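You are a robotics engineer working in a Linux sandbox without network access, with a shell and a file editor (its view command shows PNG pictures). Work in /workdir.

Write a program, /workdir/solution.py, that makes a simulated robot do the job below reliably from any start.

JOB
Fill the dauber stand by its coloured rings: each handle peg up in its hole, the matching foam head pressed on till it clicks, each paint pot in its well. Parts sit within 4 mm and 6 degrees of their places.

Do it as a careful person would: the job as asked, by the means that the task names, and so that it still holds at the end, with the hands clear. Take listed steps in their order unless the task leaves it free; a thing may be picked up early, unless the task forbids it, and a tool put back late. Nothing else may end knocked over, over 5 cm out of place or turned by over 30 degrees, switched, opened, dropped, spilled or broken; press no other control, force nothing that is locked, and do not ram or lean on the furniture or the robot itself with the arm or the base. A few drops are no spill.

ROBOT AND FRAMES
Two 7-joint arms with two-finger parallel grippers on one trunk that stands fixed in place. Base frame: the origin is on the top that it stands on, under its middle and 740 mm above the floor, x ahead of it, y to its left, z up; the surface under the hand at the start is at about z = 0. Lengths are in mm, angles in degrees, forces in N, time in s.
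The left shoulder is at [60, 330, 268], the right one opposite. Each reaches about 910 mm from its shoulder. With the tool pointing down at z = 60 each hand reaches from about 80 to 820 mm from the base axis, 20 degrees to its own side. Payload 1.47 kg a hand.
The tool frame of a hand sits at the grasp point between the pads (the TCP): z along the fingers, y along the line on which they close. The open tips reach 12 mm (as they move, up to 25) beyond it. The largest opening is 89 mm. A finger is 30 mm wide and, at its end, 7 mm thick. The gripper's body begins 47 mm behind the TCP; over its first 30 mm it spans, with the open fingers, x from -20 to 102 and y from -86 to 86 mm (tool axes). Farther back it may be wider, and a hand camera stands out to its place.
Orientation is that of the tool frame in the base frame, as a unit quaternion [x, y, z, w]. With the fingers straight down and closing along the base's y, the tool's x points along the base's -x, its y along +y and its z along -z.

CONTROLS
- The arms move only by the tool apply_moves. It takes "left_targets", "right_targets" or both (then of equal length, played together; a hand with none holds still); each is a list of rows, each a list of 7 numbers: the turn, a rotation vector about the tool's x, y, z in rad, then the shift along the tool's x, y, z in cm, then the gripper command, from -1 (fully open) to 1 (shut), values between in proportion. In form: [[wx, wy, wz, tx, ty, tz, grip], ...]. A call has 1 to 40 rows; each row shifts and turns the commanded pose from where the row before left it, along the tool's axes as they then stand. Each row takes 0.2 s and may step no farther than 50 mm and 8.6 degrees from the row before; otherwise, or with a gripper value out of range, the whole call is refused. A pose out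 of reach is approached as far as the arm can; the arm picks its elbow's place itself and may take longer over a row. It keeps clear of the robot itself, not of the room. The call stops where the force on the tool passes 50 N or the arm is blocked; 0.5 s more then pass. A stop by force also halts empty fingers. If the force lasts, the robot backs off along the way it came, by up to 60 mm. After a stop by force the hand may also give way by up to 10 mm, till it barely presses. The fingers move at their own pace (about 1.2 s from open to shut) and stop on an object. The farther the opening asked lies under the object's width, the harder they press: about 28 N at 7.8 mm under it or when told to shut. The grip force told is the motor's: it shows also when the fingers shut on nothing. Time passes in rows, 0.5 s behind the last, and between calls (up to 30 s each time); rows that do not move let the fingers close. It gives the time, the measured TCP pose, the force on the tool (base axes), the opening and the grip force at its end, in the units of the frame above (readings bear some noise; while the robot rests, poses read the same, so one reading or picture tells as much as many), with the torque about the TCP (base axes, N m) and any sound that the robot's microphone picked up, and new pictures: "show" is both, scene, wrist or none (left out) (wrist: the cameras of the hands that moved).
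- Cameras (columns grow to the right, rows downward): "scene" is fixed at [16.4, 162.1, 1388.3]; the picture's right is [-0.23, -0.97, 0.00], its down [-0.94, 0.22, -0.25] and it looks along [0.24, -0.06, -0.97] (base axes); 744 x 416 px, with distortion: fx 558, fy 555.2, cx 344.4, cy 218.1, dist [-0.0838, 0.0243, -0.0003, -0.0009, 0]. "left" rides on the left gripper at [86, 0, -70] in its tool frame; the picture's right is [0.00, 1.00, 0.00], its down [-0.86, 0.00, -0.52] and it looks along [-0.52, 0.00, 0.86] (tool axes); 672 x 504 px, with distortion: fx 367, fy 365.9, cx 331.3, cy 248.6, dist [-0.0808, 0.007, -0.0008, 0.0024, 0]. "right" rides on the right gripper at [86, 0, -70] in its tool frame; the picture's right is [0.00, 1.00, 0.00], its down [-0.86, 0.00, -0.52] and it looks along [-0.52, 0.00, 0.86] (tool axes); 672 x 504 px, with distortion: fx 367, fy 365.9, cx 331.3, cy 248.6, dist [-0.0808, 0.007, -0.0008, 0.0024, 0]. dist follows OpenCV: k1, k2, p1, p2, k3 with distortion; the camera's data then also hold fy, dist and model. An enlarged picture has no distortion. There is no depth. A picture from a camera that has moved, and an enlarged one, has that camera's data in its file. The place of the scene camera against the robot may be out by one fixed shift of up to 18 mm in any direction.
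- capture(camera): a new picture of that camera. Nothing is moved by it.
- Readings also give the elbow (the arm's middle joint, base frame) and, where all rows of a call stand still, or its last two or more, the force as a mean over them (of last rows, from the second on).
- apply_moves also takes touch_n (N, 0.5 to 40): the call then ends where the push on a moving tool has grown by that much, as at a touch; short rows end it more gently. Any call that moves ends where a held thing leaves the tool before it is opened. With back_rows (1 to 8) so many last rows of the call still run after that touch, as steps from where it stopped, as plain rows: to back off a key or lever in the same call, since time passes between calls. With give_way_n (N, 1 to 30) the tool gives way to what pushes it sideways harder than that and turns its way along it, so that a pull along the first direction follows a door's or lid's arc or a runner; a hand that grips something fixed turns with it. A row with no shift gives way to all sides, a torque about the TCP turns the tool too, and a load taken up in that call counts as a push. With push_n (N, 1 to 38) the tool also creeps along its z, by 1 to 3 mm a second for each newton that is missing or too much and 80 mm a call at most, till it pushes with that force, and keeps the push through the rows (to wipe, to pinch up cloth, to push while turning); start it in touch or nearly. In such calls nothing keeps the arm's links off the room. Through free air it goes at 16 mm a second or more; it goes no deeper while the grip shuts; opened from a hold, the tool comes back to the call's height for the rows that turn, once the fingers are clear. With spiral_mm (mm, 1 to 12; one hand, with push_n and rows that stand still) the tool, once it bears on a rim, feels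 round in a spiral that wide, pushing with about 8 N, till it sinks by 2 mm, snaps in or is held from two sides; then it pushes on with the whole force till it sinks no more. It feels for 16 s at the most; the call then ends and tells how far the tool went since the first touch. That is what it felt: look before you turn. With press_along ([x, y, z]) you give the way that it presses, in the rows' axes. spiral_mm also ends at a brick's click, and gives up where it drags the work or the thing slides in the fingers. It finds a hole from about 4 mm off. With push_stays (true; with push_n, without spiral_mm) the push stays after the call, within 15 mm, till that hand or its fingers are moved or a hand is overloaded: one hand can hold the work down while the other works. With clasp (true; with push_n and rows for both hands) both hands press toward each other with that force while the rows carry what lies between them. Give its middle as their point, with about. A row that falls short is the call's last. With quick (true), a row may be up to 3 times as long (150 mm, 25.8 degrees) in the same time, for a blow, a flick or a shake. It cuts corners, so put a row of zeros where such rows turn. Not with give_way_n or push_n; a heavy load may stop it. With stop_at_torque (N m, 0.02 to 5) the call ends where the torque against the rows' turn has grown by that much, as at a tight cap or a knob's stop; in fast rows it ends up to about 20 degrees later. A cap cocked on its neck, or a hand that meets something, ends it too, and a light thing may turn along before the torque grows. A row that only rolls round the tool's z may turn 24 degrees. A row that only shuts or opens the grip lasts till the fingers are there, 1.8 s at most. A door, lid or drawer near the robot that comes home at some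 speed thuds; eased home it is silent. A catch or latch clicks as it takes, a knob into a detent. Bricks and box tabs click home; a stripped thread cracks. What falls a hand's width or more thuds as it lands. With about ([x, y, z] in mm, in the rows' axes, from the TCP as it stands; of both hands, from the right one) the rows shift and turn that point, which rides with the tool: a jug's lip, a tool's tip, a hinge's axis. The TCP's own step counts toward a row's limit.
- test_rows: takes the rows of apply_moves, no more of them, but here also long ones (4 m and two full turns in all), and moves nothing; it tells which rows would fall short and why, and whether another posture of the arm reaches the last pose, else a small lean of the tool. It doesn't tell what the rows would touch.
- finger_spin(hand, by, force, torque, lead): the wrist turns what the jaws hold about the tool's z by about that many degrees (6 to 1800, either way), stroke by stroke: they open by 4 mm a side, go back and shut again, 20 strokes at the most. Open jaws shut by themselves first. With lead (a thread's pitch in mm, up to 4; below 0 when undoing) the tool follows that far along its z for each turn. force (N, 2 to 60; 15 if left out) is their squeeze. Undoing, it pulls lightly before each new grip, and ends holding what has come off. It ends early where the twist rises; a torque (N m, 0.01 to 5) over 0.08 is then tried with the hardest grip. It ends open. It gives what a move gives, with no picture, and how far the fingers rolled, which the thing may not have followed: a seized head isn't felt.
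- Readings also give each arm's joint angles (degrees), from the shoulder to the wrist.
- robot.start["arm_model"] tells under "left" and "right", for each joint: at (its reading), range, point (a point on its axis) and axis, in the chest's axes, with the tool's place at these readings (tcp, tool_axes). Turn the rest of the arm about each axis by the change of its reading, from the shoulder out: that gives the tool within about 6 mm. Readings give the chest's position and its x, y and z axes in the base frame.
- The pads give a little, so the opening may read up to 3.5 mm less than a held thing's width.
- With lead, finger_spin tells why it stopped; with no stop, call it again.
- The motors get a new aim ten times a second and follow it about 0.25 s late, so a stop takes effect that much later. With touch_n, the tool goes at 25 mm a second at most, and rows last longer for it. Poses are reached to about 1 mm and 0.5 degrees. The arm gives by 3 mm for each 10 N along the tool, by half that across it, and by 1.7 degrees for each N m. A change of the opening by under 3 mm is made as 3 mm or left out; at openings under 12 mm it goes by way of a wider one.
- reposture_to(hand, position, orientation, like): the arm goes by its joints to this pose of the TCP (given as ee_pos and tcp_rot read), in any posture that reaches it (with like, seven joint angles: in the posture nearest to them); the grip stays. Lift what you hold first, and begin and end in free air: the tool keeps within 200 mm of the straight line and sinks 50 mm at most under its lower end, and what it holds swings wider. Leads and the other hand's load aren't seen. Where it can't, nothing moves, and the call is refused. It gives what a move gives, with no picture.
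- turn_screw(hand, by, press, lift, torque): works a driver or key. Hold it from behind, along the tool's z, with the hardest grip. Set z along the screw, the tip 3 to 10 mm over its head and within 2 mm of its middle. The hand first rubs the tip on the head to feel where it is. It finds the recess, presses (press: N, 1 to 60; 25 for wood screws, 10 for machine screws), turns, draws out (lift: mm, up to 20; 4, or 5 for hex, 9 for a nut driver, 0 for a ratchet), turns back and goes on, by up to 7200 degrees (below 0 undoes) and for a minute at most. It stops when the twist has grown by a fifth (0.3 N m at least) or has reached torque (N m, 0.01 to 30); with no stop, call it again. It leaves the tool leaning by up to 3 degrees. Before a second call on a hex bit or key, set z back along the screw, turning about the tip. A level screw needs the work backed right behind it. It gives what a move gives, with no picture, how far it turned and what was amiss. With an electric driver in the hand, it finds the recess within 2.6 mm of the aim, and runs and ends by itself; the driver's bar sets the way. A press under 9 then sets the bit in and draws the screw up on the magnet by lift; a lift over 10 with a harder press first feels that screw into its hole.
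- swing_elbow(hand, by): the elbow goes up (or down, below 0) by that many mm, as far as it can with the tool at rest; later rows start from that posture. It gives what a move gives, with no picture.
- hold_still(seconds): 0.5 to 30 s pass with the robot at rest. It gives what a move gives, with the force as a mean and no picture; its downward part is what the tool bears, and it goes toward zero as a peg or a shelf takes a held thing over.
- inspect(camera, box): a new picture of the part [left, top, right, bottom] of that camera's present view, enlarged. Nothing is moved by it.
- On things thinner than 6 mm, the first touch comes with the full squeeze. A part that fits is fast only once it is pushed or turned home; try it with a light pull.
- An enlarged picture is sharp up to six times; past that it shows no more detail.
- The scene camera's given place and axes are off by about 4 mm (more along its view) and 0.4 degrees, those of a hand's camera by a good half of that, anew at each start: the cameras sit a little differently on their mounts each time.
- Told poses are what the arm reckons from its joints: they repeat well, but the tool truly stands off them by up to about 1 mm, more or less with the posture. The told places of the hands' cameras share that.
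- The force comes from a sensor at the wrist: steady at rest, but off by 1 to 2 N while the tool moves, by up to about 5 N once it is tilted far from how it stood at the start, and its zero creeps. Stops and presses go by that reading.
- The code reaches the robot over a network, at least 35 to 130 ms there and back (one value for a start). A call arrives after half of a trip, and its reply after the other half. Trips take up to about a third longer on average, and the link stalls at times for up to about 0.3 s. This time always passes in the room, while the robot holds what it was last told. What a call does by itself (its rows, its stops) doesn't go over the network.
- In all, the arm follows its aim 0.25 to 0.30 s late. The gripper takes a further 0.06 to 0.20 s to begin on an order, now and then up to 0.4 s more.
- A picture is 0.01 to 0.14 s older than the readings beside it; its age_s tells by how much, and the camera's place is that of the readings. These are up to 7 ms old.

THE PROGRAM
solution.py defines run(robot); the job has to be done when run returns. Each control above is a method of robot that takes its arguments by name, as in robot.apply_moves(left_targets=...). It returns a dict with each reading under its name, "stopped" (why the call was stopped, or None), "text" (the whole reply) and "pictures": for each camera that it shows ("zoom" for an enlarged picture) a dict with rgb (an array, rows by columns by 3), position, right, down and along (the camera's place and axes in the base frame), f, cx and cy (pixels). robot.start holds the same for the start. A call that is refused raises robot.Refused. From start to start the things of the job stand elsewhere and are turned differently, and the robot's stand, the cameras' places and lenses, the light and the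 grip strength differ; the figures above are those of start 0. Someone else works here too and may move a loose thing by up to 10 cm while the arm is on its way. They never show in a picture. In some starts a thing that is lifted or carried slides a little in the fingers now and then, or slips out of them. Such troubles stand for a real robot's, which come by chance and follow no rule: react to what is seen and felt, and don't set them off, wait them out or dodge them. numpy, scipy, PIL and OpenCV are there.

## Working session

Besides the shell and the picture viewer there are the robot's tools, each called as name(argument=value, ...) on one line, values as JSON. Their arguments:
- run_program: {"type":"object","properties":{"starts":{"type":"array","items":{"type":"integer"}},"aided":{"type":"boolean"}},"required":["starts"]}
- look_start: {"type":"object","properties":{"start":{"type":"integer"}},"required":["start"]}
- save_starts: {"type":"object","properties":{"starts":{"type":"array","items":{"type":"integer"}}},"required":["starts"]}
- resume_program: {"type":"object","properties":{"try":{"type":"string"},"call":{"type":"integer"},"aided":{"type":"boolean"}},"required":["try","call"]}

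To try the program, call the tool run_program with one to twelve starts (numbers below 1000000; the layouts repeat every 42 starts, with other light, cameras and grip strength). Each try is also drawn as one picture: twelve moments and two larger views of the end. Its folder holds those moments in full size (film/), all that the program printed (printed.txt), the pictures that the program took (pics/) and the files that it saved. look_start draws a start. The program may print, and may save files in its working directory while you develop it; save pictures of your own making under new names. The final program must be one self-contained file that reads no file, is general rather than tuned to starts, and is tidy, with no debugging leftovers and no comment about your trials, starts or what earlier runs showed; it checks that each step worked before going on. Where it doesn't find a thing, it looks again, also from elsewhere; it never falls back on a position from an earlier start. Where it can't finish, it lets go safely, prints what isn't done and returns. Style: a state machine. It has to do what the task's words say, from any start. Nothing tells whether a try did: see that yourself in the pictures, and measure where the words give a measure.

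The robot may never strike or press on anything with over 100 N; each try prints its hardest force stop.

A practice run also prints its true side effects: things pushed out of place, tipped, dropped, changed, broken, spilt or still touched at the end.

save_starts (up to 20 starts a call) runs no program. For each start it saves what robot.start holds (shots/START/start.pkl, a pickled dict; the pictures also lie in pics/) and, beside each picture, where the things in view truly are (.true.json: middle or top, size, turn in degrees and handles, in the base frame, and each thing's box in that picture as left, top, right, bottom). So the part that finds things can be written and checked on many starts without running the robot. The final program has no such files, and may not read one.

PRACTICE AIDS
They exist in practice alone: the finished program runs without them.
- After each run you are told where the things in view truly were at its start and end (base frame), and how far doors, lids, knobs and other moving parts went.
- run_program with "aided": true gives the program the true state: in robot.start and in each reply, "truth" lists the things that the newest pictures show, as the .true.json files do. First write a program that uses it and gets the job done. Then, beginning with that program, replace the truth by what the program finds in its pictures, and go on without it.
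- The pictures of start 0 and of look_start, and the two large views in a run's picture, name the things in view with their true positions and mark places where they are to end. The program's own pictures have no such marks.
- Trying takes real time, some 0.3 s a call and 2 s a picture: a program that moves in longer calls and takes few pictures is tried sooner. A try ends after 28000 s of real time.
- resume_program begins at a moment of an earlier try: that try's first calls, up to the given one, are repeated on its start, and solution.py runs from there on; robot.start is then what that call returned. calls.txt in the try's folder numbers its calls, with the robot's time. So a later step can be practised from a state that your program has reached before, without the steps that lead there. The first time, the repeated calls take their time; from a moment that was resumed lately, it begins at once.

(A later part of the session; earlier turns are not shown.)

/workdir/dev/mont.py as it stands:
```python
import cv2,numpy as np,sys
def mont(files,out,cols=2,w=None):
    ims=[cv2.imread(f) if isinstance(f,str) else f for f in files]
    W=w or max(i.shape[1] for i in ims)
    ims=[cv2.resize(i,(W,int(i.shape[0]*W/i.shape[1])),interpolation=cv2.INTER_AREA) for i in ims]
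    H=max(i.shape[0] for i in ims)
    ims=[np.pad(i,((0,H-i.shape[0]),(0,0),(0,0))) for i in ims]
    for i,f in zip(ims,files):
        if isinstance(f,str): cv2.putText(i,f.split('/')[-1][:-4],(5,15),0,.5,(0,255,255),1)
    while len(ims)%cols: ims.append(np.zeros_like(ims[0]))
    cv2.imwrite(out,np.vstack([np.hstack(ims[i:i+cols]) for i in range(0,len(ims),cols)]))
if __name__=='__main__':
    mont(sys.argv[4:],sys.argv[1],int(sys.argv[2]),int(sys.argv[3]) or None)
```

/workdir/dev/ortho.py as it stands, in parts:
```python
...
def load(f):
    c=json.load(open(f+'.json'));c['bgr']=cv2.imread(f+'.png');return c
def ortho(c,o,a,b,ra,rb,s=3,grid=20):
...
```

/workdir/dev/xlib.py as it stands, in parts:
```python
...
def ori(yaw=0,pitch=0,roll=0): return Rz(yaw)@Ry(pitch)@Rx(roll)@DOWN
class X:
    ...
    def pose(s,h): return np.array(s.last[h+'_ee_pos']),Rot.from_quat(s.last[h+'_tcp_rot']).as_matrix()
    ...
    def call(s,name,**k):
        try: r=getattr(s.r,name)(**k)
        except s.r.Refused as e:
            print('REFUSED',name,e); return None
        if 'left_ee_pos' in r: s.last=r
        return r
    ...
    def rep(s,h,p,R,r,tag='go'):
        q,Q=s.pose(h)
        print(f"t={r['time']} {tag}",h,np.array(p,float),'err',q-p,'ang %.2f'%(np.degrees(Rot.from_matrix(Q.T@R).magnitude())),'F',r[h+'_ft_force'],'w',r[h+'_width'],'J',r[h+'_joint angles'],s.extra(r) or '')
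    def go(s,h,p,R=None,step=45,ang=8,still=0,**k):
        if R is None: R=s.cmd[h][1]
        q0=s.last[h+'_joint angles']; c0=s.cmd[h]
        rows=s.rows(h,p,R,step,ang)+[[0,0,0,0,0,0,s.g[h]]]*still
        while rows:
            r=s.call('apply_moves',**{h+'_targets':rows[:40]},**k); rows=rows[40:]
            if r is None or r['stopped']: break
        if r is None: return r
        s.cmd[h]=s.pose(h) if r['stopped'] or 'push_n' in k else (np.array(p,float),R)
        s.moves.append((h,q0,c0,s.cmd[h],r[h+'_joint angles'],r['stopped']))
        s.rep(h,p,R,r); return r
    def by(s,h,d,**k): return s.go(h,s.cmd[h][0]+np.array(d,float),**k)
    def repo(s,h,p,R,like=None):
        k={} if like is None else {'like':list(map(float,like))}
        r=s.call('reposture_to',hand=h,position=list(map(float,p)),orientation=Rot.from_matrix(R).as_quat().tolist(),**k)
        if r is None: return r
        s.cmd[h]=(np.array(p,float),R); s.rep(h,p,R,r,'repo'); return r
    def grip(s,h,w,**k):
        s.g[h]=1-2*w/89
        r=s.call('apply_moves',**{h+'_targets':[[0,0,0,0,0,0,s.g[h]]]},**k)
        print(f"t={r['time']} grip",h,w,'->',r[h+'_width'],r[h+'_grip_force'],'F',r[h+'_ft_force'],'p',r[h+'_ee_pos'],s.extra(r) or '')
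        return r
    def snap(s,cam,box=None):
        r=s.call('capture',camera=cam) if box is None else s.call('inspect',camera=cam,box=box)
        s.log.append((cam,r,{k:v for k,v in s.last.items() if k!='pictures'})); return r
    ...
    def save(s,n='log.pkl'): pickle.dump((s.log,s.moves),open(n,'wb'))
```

View /workdir/pics/a.png

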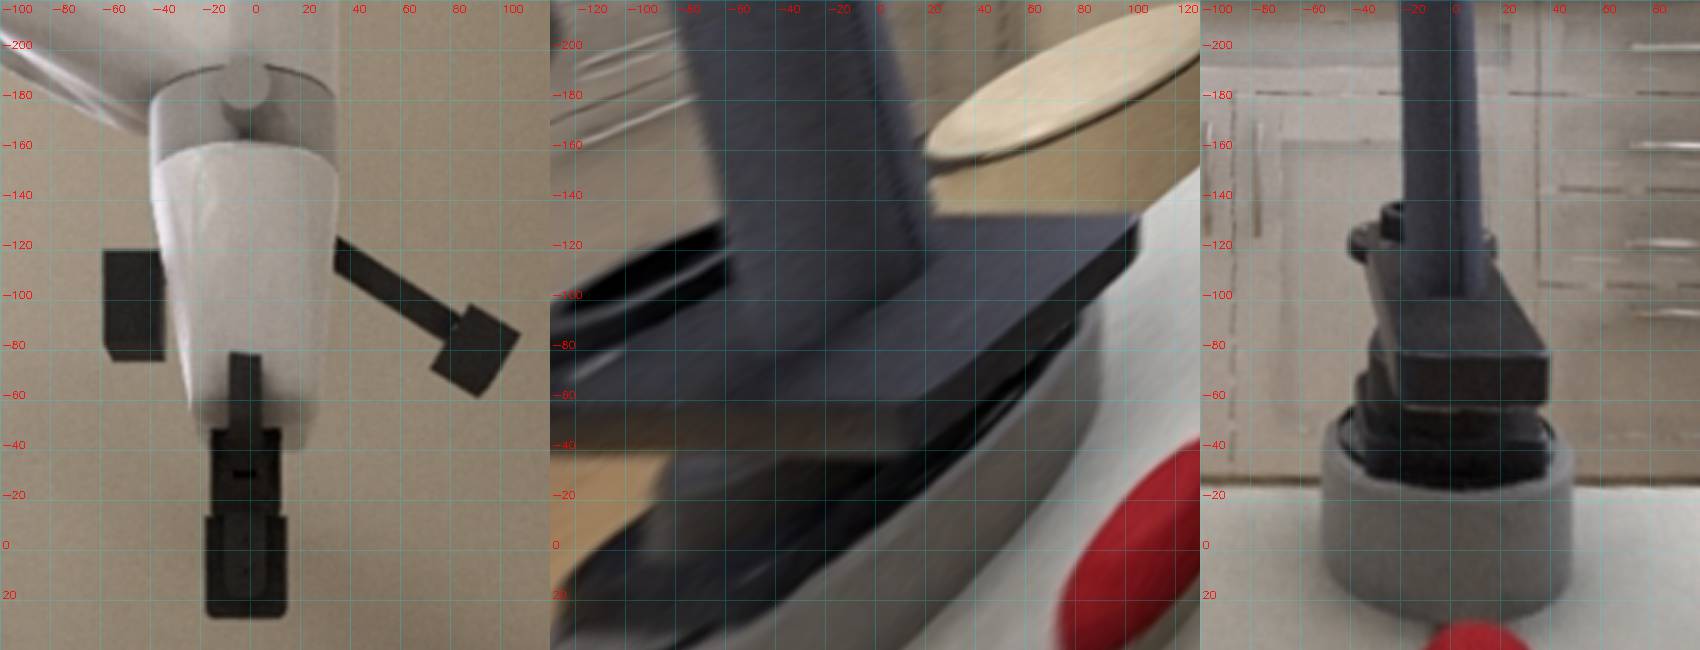

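```bash
cd /workdir; cat > dev/t2.py <<'E'
from ortho import *
P='runs/005_start0/pics/'
a=ortho(load(P+'014_right'),[318,80,49],[0,1,0],[1,0,0],(-170,20),(-60,60),4,10)
b=ortho(load(P+'014_right'),[318,80,29],[0,1,0],[1,0,0],(-170,20),(-60,60),4,10)
c=ortho(load(P+'011_right'),[318,80,49],[0,1,0],[1,0,0],(-170,20),(-60,60),4,10)
d=ortho(load(P+'011_right'),[318,80,29],[0,1,0],[1,0,0],(-170,20),(-60,60),4,10)
cv2.imwrite('pics/a.png',np.vstack([np.hstack([a,b]),np.hstack([c,d])]))
E
python3 dev/t2.py
```

```text
(no output)
```

View /workdir/pics/a.png

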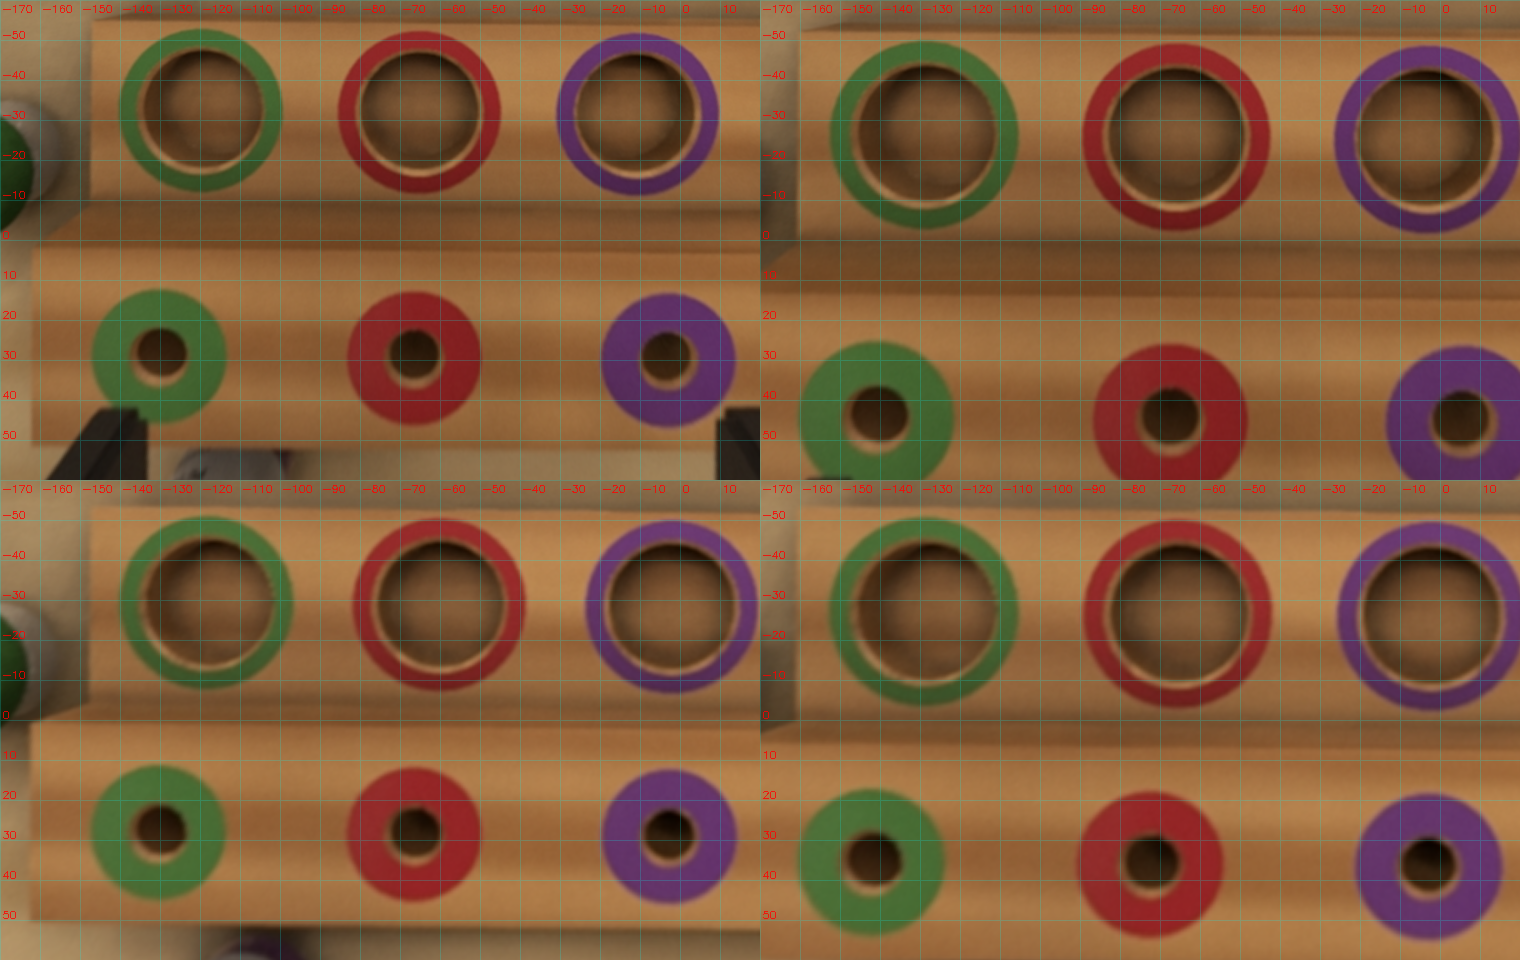

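```bash
cd /workdir; cat > dev/e3.py <<'E'
def show(x,n):
    x.snap('scene')
    for t in x.log[-1][1]['truth']:
        if n in t['name']: print('   ',t['name'],t['centre'],t['tilt'],t['foot_top_z'])
def run(robot):
    x=X(robot)
    x.repo('right',[350,-300,250],ori(180),[0,-40,0,140,0,80,0])
    x.repo('left',[337,298,200],ori(180),[0,-40,0,140,0,80,0])
    x.grip('left',40)
    x.go('left',[337,298,140]); x.snap('left')
    x.go('left',[337,298,70],step=15,touch_n=5); x.snap('left')
    x.grip('left',0); x.snap('left')
    x.go('left',[337,298,140],step=15); x.snap('left')
    x.go('left',[346,208,140]); x.snap('left')
    x.go('left',[346,208,114]); x.snap('left')
    x.go('left',[346,208,72],step=5,touch_n=5); x.snap('left')
    x.grip('left',35)
    x.by('left',[0,0,90]); x.snap('left')
    x.go('left',[350,330,250])
    show(x,'white')
    # head
    x.go('right',[229,-316,150]); x.snap('right')
    x.grip('right',62)
    x.go('right',[229,-316,80]); x.snap('right')
    x.go('right',[229,-316,36],step=15,touch_n=5); x.snap('right')
    x.grip('right',0); x.snap('right')
    x.go('right',[229,-316,200],step=25); x.snap('right')
    x.go('right',[346,208,200]); x.snap('right')
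    x.go('right',[346,208,150]); x.snap('right')
    x.go('right',[346,208,110],step=4,touch_n=3); x.snap('right')
    for i in range(10):
        r=x.by('right',[0,0,-2],still=2)
        if r['right_ft_force'][2]>32: break
    x.snap('right')
    x.by('right',[0,0,3],still=2)
    x.grip('right',62)
    x.by('right',[0,0,70]); x.snap('right')
    x.go('right',[461,-178,200])
    show(x,'white')
    x.repo('right',[461,-178,150],ori(0,-12),[20,-10,10,130,0,70,-160])
    x.snap('right')
    x.go('right',[461,-178,58],step=15,touch_n=5); x.snap('right')
    x.grip('right',0); x.snap('right')
    x.by('right',[0,0,70]); x.snap('right')
    x.go('right',[292,-48,128]); x.snap('right')
    x.go('right',[292,-48,85]); x.snap('right')
    x.go('right',[292,-48,55],step=4,touch_n=5); x.snap('right')
    x.grip('right',52)
    x.by('right',[0,0,70]); x.snap('right')
    x.go('right',[400,-200,250])
    show(x,'green')
    x.save()
E
cat dev/xlib.py dev/e3.py > solution.py
```

```text
(no output)
```

run_program(starts=[0], aided=true)

```text
start 0: the program ran to its end; ended at 80 s after 75 calls; force stops 0; side effects: none; picture: runs/007_start0/film.png
truly, at the start (base frame, mm): white dauber handle middle [337.0, 298.0, 57.0], turned -90.0 degrees; white paint pot middle [344.0, -321.0, 32.0], turned 101.0 degrees; pink dauber handle middle [255.0, 298.0, 57.0], turned -90.0 degrees; pink paint pot middle [488.0, 209.0, 32.0], turned 148.0 degrees; purple dauber handle middle [337.0, 374.0, 57.0], turned -90.0 degrees; purple paint pot middle [409.0, -41.0, 32.0], turned -35.0 degrees; red dauber handle middle [255.0, 450.0, 57.0], turned -90.0 degrees; red paint pot middle [392.0, 402.0, 32.0], turned 179.0 degrees; green dauber handle middle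 [255.0, 374.0, 57.0], turned -90.0 degrees; green paint pot middle [461.0, -178.0, 32.0], turned 162.0 degrees; white foam head middle [229.0, -316.0, 30.0], turned -81.0 degrees; pink foam head middle [337.0, -214.0, 30.0], turned -90.0 degrees; purple foam head middle [160.0, -196.0, 21.0], turned -32.0 degrees; red foam head middle [212.0, -82.0, 30.0], turned -170.0 degrees; green foam head middle [312.0, -118.0, 30.0], turned 2.0 degrees; dauber stand middle [318.0, 80.0, 29.0], turned -90.0 degrees
truly, at the end (base frame, mm): white dauber handle middle [347.0, 208.0, 65.0], turned -90.0 degrees; white paint pot middle [344.0, -321.0, 32.0], turned 101.0 degrees; pink dauber handle middle [255.0, 298.0, 57.0], turned -90.0 degrees; pink paint pot middle [488.0, 209.0, 32.0], turned 148.0 degrees; purple dauber handle middle [337.0, 374.0, 57.0], turned -90.0 degrees; purple paint pot middle [409.0, -41.0, 32.0], turned -35.0 degrees; red dauber handle middle [255.0, 450.0, 57.0], turned -90.0 degrees; red paint pot middle [392.0, 402.0, 32.0], turned 179.0 degrees; green dauber handle middle [255.0, 374.0, 57.0], turned -90.0 degrees; green paint pot middle [292.0, -48.0, 38.0], turned 162.0 degrees; white foam head middle [345.0, 207.0, 126.0], turned -81.0 degrees; pink foam head middle [337.0, -214.0, 30.0], turned -90.0 degrees; purple foam head middle [160.0, -196.0, 21.0], turned -32.0 degrees; red foam head middle [212.0, -82.0, 30.0], turned -170.0 degrees; green foam head middle [312.0, -118.0, 30.0], turned 2.0 degrees; dauber stand middle [318.0, 80.0, 29.0], turned -90.0 degrees
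, 14.3] w 40.1 J [99.1, 42.0, -51.2, 86.0, 34.5, 68.1, 42.2] 
t=53.1 go right [344.3 208.8 139.8] err [ 0.9  2.1 10.7] ang 0.62 F [-1.2, -1.6, 15.0] w 40.1 J [99.1, 42.0, -51.1, 86.2, 34.6, 67.8, 42.1] 
t=54.4 go right [344.3 208.8 142.8] err [0.6 2.1 7.7] ang 0.41 F [-1.2, -1.3, 11.8] w 40.1 J [99.0, 42.1, -51.0, 86.0, 34.5, 68.0, 42.2] 
t=56.0 grip right 62 -> 61.9 0.1 F [0.3, -0.1, 0.0] p [344.7, 210.8, 150.5] 
t=57.0 go right [344.3 208.8 212.8] err [-0.6  0.  -0.3] ang 0.11 F [-0.4, -0.4, -0.4] w 61.9 J [98.3, 38.3, -52.1, 80.3, 30.4, 75.9, 44.9] 
t=59.4 go right [ 461. -178.  200.] err [-0.4 -0.2 -0.7] ang 0.23 F [0.3, -0.3, -0.2] w 61.9 J [97.4, -20.8, -71.4, 127.6, -22.2, 61.2, 38.2] 
    white dauber handle [347.0, 208.0, 65.0] 0 [17.0, 113.0]
    white paint pot [344.0, -321.0, 32.0] 0 [9.0, 54.0]
    white foam head [345.0, 207.0, 126.0] 5 [103.0, 149.0]
t=63.8 repo right [ 461. -178.  150.] err [-0.1 -0.1 -0.6] ang 0.24 F [0.1, -0.3, 0.3] w 61.9 J [49.6, -9.1, -27.6, 143.0, -14.9, 34.8, -146.6] 
t=68.2 go right [ 461. -178.   58.] err [ 0.1 -0.5 -0.4] ang 0.26 F [0.1, -0.3, 0.8] w 61.9 J [48.5, 6.4, -26.6, 147.1, -5.4, 16.2, -152.5] 
t=69.6 grip right 0 -> 34.1 28.0 F [-0.1, -0.2, 0.9] p [461.0, -178.5, 57.6] 
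t=70.8 go right [ 461. -178.  128.] err [ 0.1 -0.3 -0.2] ang 0.33 F [0.2, -0.4, -0.2] w 34.1 J [48.6, -5.9, -27.0, 144.4, -13.6, 30.4, -147.3] 
t=72.6 go right [292. -48. 128.] err [-0.1  0.  -0.6] ang 0.17 F [0.4, -0.9, -0.2] w 34.1 J [58.4, -15.4, -4.2, 153.0, -18.1, 36.6, -111.6] 
t=73.5 go right [292. -48.  85.] err [ 0.1  0.  -0.5] ang 0.17 F [0.0, 0.2, -0.3] w 34.1 J [56.7, -8.1, -3.7, 155.0, -22.0, 27.5, -107.8] 
t=75.6 go right [292. -48.  55.] err [0.1 0.  8.4] ang 0.17 F [-0.4, -1.1, 1.6] w 34.1 J [55.6, -4.1, -3.4, 155.4, -25.0, 23.3, -105.1] ["stopped in row 8 (right hand): the force on the tool changed by as much as was asked; the commanded pose now lies on the row's line, as far along as the tool got"]
t=76.9 grip right 52 -> 51.6 0.1 F [0.2, -0.5, 0.6] p [292.1, -48.0, 63.3] 
t=77.8 go right [292.1 -48.  133.4] err [-0.3 -0.2 -0.8] ang 0.11 F [0.1, -0.4, 0.1] w 51.6 J [57.6, -16.2, -3.3, 152.8, -17.3, 37.5, -112.3] 
t=80.3 go right [ 400. -200.  250.] err [0.2 1.4 0.4] ang 0.16 F [0.7, -0.2, 0.0] w 51.6 J [47.7, -32.2, -21.0, 143.6, -19.7, 57.6, -142.0] 
    green dauber handle [255.0, 374.0, 57.0] 0 [9.0, 105.0]
    green paint pot [292.0, -48.0, 38.0] 0 [15.0, 60.0]
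    green foam head [312.0, -118.0, 30.0] 0 [9.0, 52.0]
```

```bash
cd /workdir; R=$(ls -d runs/*start0|tail -1); cat $R/printed.txt | sed 's/ J \[[^]]*\]//'; ls $R/pics | grep png | tr '\n' ' '
```

```text
t=3.6 repo right [ 350. -300.  250.] err [ 0.1  0.2 -0.1] ang 0.16 F [0.0, -0.4, 0.1] w 88.8 
t=7.1 repo left [337. 298. 200.] err [-0.3  0.3  0.1] ang 0.28 F [-0.1, -0.1, 0.1] w 88.8 
t=8.6 grip left 40 -> 40.1 0.0 F [-0.1, -0.4, 0.2] p [336.7, 298.2, 200.2] 
t=9.6 go left [337. 298. 140.] err [-1.   0.2 -0.8] ang 0.28 F [0.0, -0.1, -0.1] w 40.1 
t=13.1 go left [337. 298.  70.] err [-0.3  0.   0. ] ang 0.28 F [0.0, 0.0, 0.2] w 40.1 
t=14.5 grip left 0 -> 16.1 26.9 F [-0.1, -0.1, 0.3] p [336.7, 298.0, 70.0] 
t=16.2 go left [337. 298. 140.] err [-0.5 -0.4  0.1] ang 0.28 F [0.0, -0.2, 0.0] w 16.1 
t=17.5 go left [346. 208. 140.] err [-0.8 -0.4 -0.3] ang 0.00 F [0.3, -0.1, -0.3] w 16.1 
t=18.4 go left [346. 208. 114.] err [ 0.2 -0.1  0.3] ang 0.16 F [-0.2, -0.1, 0.1] w 16.1 
t=20.9 go left [346. 208.  72.] err [0.8 0.1 5.8] ang 0.16 F [0.9, -0.2, 0.5] w 16.1 ["stopped in row 9 (left hand): the force on the tool changed by as much as was asked; the commanded pose now lies on the row's line, as far along as the tool got"]
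t=22.2 grip left 35 -> 34.3 0.2 F [0.1, 0.0, -0.1] p [345.8, 208.3, 77.5] 
t=23.4 go left [346.8 208.1 167.8] err [-0.7 -0.6  0.5] ang 0.26 F [0.2, -0.3, 0.0] w 34.3 
t=24.8 go left [350. 330. 250.] err [-0.9  0.7 -0.4] ang 0.28 F [-0.4, -0.3, -0.1] w 34.3 
    white dauber handle [346.0, 208.0, 65.0] 0 [17.0, 113.0]
    white paint pot [344.0, -321.0, 32.0] 0 [9.0, 54.0]
    white foam head [229.0, -316.0, 30.0] 0 [9.0, 52.0]
t=26.2 go right [ 229. -316.  150.] err [-0.1 -0.6 -0.4] ang 0.34 F [0.1, -0.2, 0.0] w 88.8 
t=27.7 grip right 62 -> 61.9 0.1 F [0.2, -0.1, 0.0] p [229.0, -316.7, 149.8] 
t=29.3 go right [ 229. -316.   80.] err [ 0.  -0.1  0.4] ang 0.56 F [0.2, -0.2, 0.2] w 61.9 
t=31.0 go right [ 229. -316.   36.] err [ 0.2  0.4 19. ] ang 0.28 F [-0.1, -0.5, -0.2] w 61.9 ["right hand out of reach, approached as far as the arm can: row 2 (row 2: the arm would meet the robot's body; short by 5.0 mm and 0.0 degrees)"]
t=32.9 grip right 0 -> 28.3 24.7 F [0.1, -0.5, 0.2] p [228.8, -315.4, 55.6] 
t=35.0 go right [ 229. -316.  200.] err [ 0.4  0.1 19.2] ang 0.43 F [0.3, -0.5, -0.2] w 28.3 
t=38.1 go right [346. 208. 200.] err [-1.8  0.8 19.8] ang 0.20 F [0.0, -0.1, 0.6] w 28.3 
t=39.8 go right [346. 208. 150.] err [-2.4  0.6 19.9] ang 0.20 F [-0.1, -0.3, 0.0] w 39.6 
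t=41.3 go right [346. 208. 110.] err [-1.7  0.8 49.8] ang 0.20 F [0.4, -0.2, 1.3] w 40.1 ["stopped in row 5 (right hand): the force on the tool changed by as much as was asked; the commanded pose now lies on the row's line, as far along as the tool got"]
t=42.5 go right [344.3 208.8 157.8] err [0.3 0.3 1.9] ang 0.16 F [0.2, -0.1, 3.5] w 40.1 
t=43.7 go right [344.3 208.8 155.8] err [0.7 0.5 3.8] ang 0.32 F [0.5, -0.3, 6.3] w 40.1 
t=44.9 go right [344.3 208.8 153.8] err [1.  0.8 5.7] ang 0.49 F [0.8, -0.4, 9.0] w 40.1 
t=46.0 go right [344.3 208.8 151.8] err [1.8 1.3 7.6] ang 0.57 F [-0.1, -1.1, 11.5] w 40.1 
t=47.2 go right [344.3 208.8 149.8] err [2.  1.6 9.5] ang 0.73 F [0.0, -1.6, 13.9] w 40.1 
t=48.4 go right [344.3 208.8 147.8] err [ 2.1  2.  11.4] ang 0.73 F [-0.4, -1.6, 15.3] w 40.1 
t=49.6 go right [344.3 208.8 145.8] err [ 0.8  1.8 12.2] ang 0.65 F [-2.0, -2.3, 16.7] w 40.1 
t=50.8 go right [344.3 208.8 143.8] err [0.9 1.7 8.4] ang 0.51 F [-0.6, -1.2, 12.5] w 40.1 
t=52.0 go right [344.3 208.8 141.8] err [ 1.   2.  10.3] ang 0.51 F [-0.8, -1.6, 14.3] w 40.1 
t=53.1 go right [344.3 208.8 139.8] err [ 0.9  2.1 10.7] ang 0.62 F [-1.2, -1.6, 15.0] w 40.1 
t=54.4 go right [344.3 208.8 142.8] err [0.6 2.1 7.7] ang 0.41 F [-1.2, -1.3, 11.8] w 40.1 
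t=56.0 grip right 62 -> 61.9 0.1 F [0.3, -0.1, 0.0] p [344.7, 210.8, 150.5] 
t=57.0 go right [344.3 208.8 212.8] err [-0.6  0.  -0.3] ang 0.11 F [-0.4, -0.4, -0.4] w 61.9 
t=59.4 go right [ 461. -178.  200.] err [-0.4 -0.2 -0.7] ang 0.23 F [0.3, -0.3, -0.2] w 61.9 
    white dauber handle [347.0, 208.0, 65.0] 0 [17.0, 113.0]
    white paint pot [344.0, -321.0, 32.0] 0 [9.0, 54.0]
    white foam head [345.0, 207.0, 126.0] 5 [103.0, 149.0]
t=63.8 repo right [ 461. -178.  150.] err [-0.1 -0.1 -0.6] ang 0.24 F [0.1, -0.3, 0.3] w 61.9 
t=68.2 go right [ 461. -178.   58.] err [ 0.1 -0.5 -0.4] ang 0.26 F [0.1, -0.3, 0.8] w 61.9 
t=69.6 grip right 0 -> 34.1 28.0 F [-0.1, -0.2, 0.9] p [461.0, -178.5, 57.6] 
t=70.8 go right [ 461. -178.  128.] err [ 0.1 -0.3 -0.2] ang 0.33 F [0.2, -0.4, -0.2] w 34.1 
t=72.6 go right [292. -48. 128.] err [-0.1  0.  -0.6] ang 0.17 F [0.4, -0.9, -0.2] w 34.1 
t=73.5 go right [292. -48.  85.] err [ 0.1  0.  -0.5] ang 0.17 F [0.0, 0.2, -0.3] w 34.1 
t=75.6 go right [292. -48.  55.] err [0.1 0.  8.4] ang 0.17 F [-0.4, -1.1, 1.6] w 34.1 ["stopped in row 8 (right hand): the force on the tool changed by as much as was asked; the commanded pose now lies on the row's line, as far along as the tool got"]
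t=76.9 grip right 52 -> 51.6 0.1 F [0.2, -0.5, 0.6] p [292.1, -48.0, 63.3] 
t=77.8 go right [292.1 -48.  133.4] err [-0.3 -0.2 -0.8] ang 0.11 F [0.1, -0.4, 0.1] w 51.6 
t=80.3 go right [ 400. -200.  250.] err [0.2 1.4 0.4] ang 0.16 F [0.7, -0.2, 0.0] w 51.6 
    green dauber handle [255.0, 374.0, 57.0] 0 [9.0, 105.0]
    green paint pot [292.0, -48.0, 38.0] 0 [15.0, 60.0]
    green foam head [312.0, -118.0, 30.0] 0 [9.0, 52.0]
000_left.png 000_right.png 000_scene.png 006_left.png 009_left.png 011_left.png 013_left.png 015_left.png 018_left.png 020_left.png 023_left.png 026_scene.png 028_right.png 031_right.png 034_right.png 036_right.png 038_right.png 041_right.png 043_right.png 045_right.png 058_right.png 063_right.png 065_scene.png 067_right.png 070_right.png 072_right.png 074_right.png 076_right.png 079_right.png 081_right.png 084_right.png 087_scene.png 
```

```bash
cd /workdir; P=runs/007_start0/pics; python3 dev/mont.py pics/a.png 3 520 $P/009_left.png $P/011_left.png $P/015_left.png $P/036_right.png $P/041_right.png $P/043_right.png $P/045_right.png $P/058_right.png $P/063_right.png $P/070_right.png $P/076_right.png $P/084_right.png
```

```text
(no output)
```

View /workdir/pics/a.png

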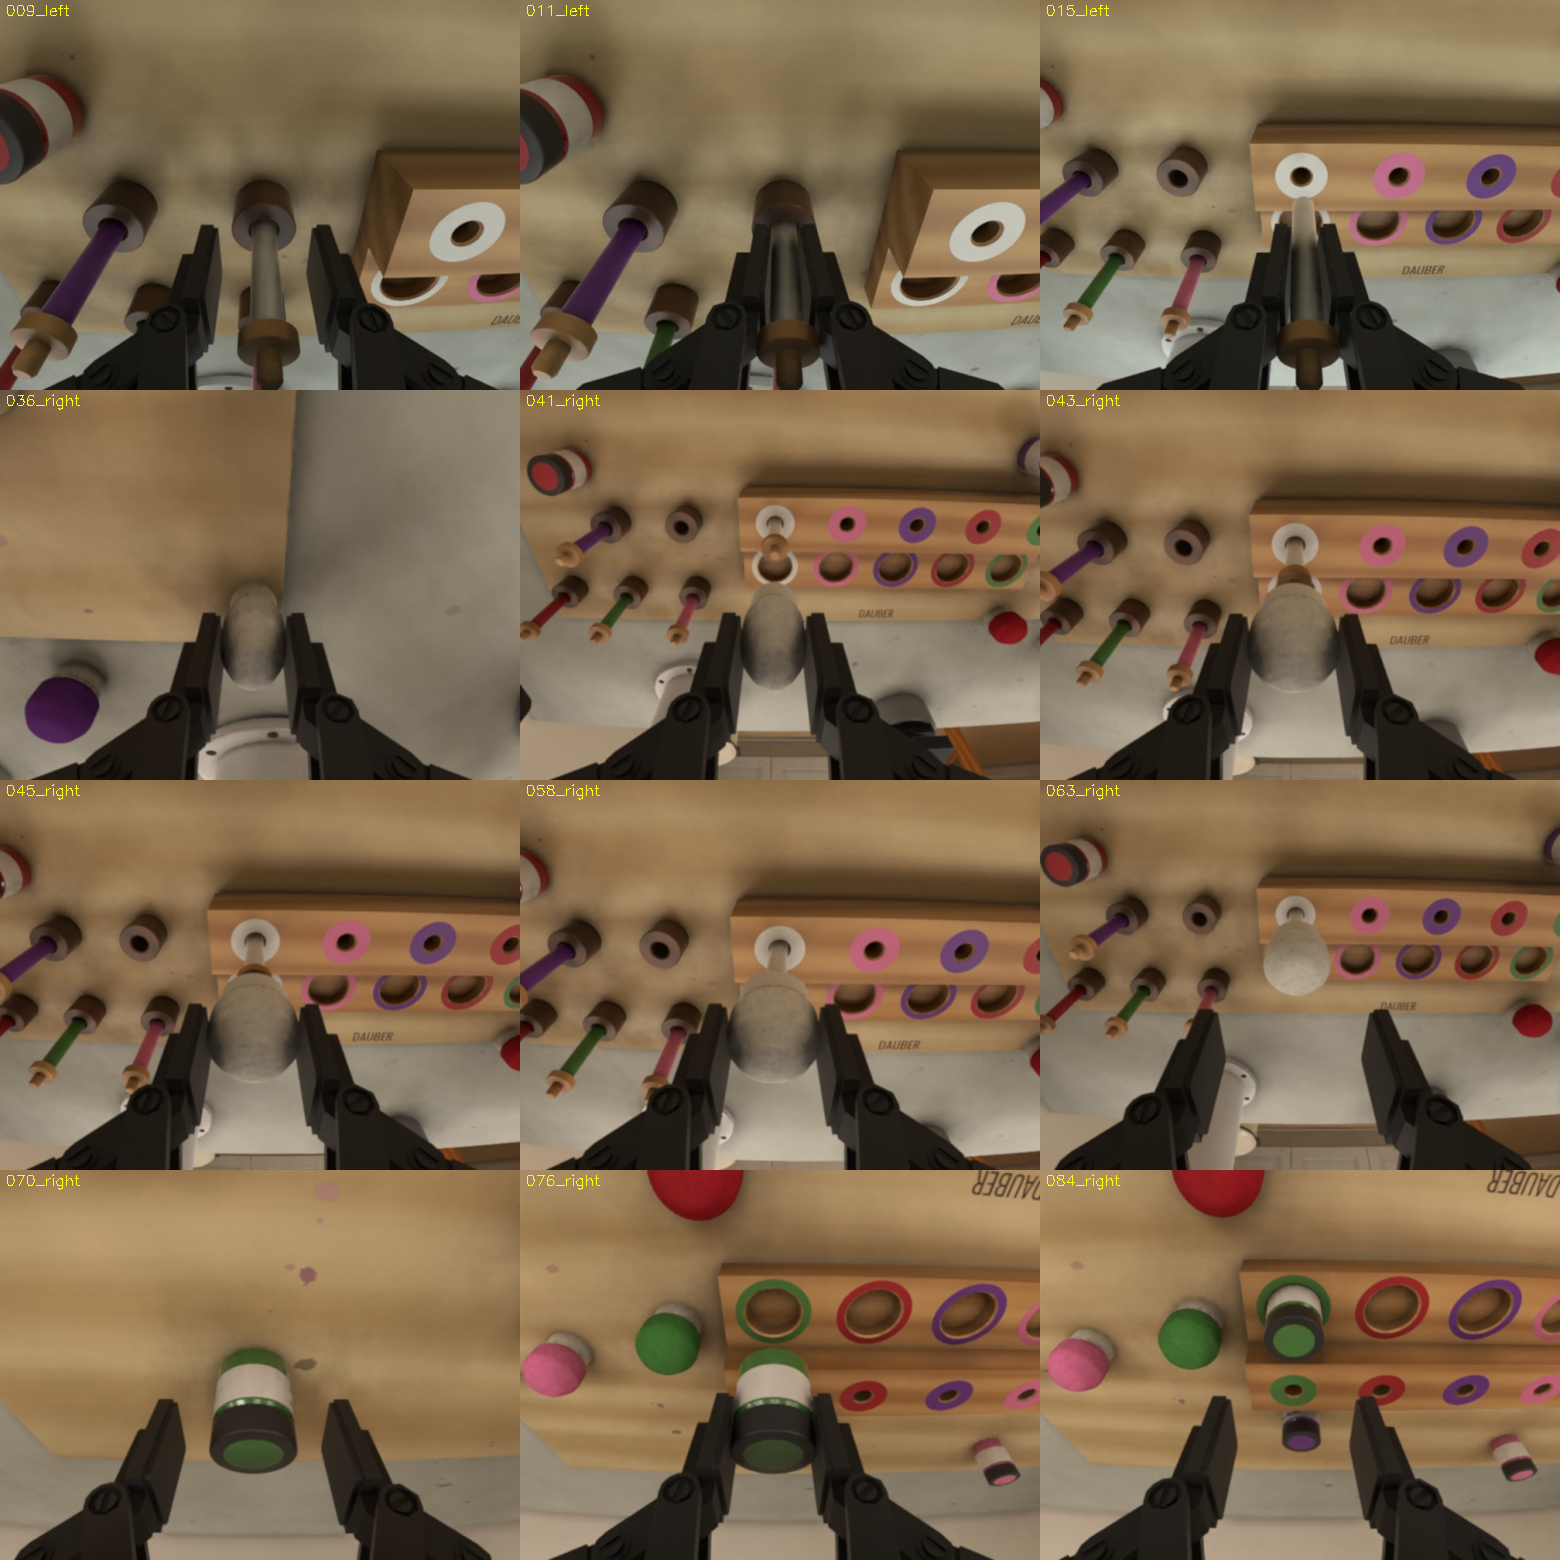

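```bash
cd /workdir; python3 - <<'E'
s=open('dev/xlib.py').read()
s=s.replace("if r['stopped'] or 'push_n' in k else","if r['stopped'] or 'push_n' in k or 'out of reach' in r['text'] else")
s=s.replace("""'J',r[h+'_joint angles'],s.extra""","""s.extra""")
open('dev/xlib.py','w').write(s)
E
cat > dev/e4.py <<'E'
import time
def show(x,n,cam):
    x.snap(cam)
    for t in x.log[-1][1]['truth']:
        if n in t['name'] and 'pot' not in t['name']: print('   ',t['name'],t['centre'],t['tilt'],t['foot_top_z'])
def run(robot):
    t0=time.time()
    x=X(robot)
    v={16:0,1:1}.get(int(robot.start['pictures']['scene']['position'][0]),2)
    print('variant',v)
    x.g['left']=1-2*40/89
    x.repo('left',[255,374,170],ori(0),[-30,-50,20,150,0,80,150])
    x.go('left',[255,374,90],step=25)
    x.grip('left',0)
    x.go('left',[255,374,180],step=25)
    x.repo('right',[312,-230,200],ori(0),[40,-30,-10,140,0,70,-150])
    x.repo('left',[346,-48,170],ori(0),[50,0,0,120,0,60,-130])
    x.go('left',[346,-48,136]); x.snap('left')
    x.go('left',[346,-48,92],step=5,touch_n=5)
    x.grip('left',35)
    x.by('left',[0,0,90])
    x.go('left',[350,250,250])
    x.g['right']=1-2*58/89
    x.go('right',[312,-118,200])
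    x.repo('right',[312,-118,130],ori(90),[40,-30,-10,140,0,70,-50])
    x.go('right',[312,-118,40],step=25)
    x.grip('right',[32,0,32][v]); x.snap('right')
    x.go('right',[312,-118,190]); x.snap('right')
    off=np.array([[0,0,0],[1.5,0,0],[2,2,0]][v])
    x.go('right',off+[346,-48,190])
    for z in (170,160,150): x.go('right',off+[346,-48,z])
    x.snap('right')
    x.go('right',off+[346,-48,125],step=3,touch_n=3)
    z=[[0,0,0,0,0,0,x.g['right']]]
    if v==0:
        for i in range(12):
            r=x.by('right',[0,0,-2],still=2)
            if r['right_ft_force'][2]>30: break
    else:
        r=x.call('apply_moves',right_targets=z*5,push_n=28,**({'spiral_mm':4} if v==2 else {})); x.rep('right',*x.cmd['right'],r); x.cmd['right']=x.pose('right'); print(r.keys())
    x.snap('right')
    x.grip('right',58)
    x.by('right',[0,0,50]); show(x,'green','right')
    x.save()
    print('wall',time.time()-t0)
E
cat dev/xlib.py dev/e4.py > solution.py
```

```text
(no output)
```

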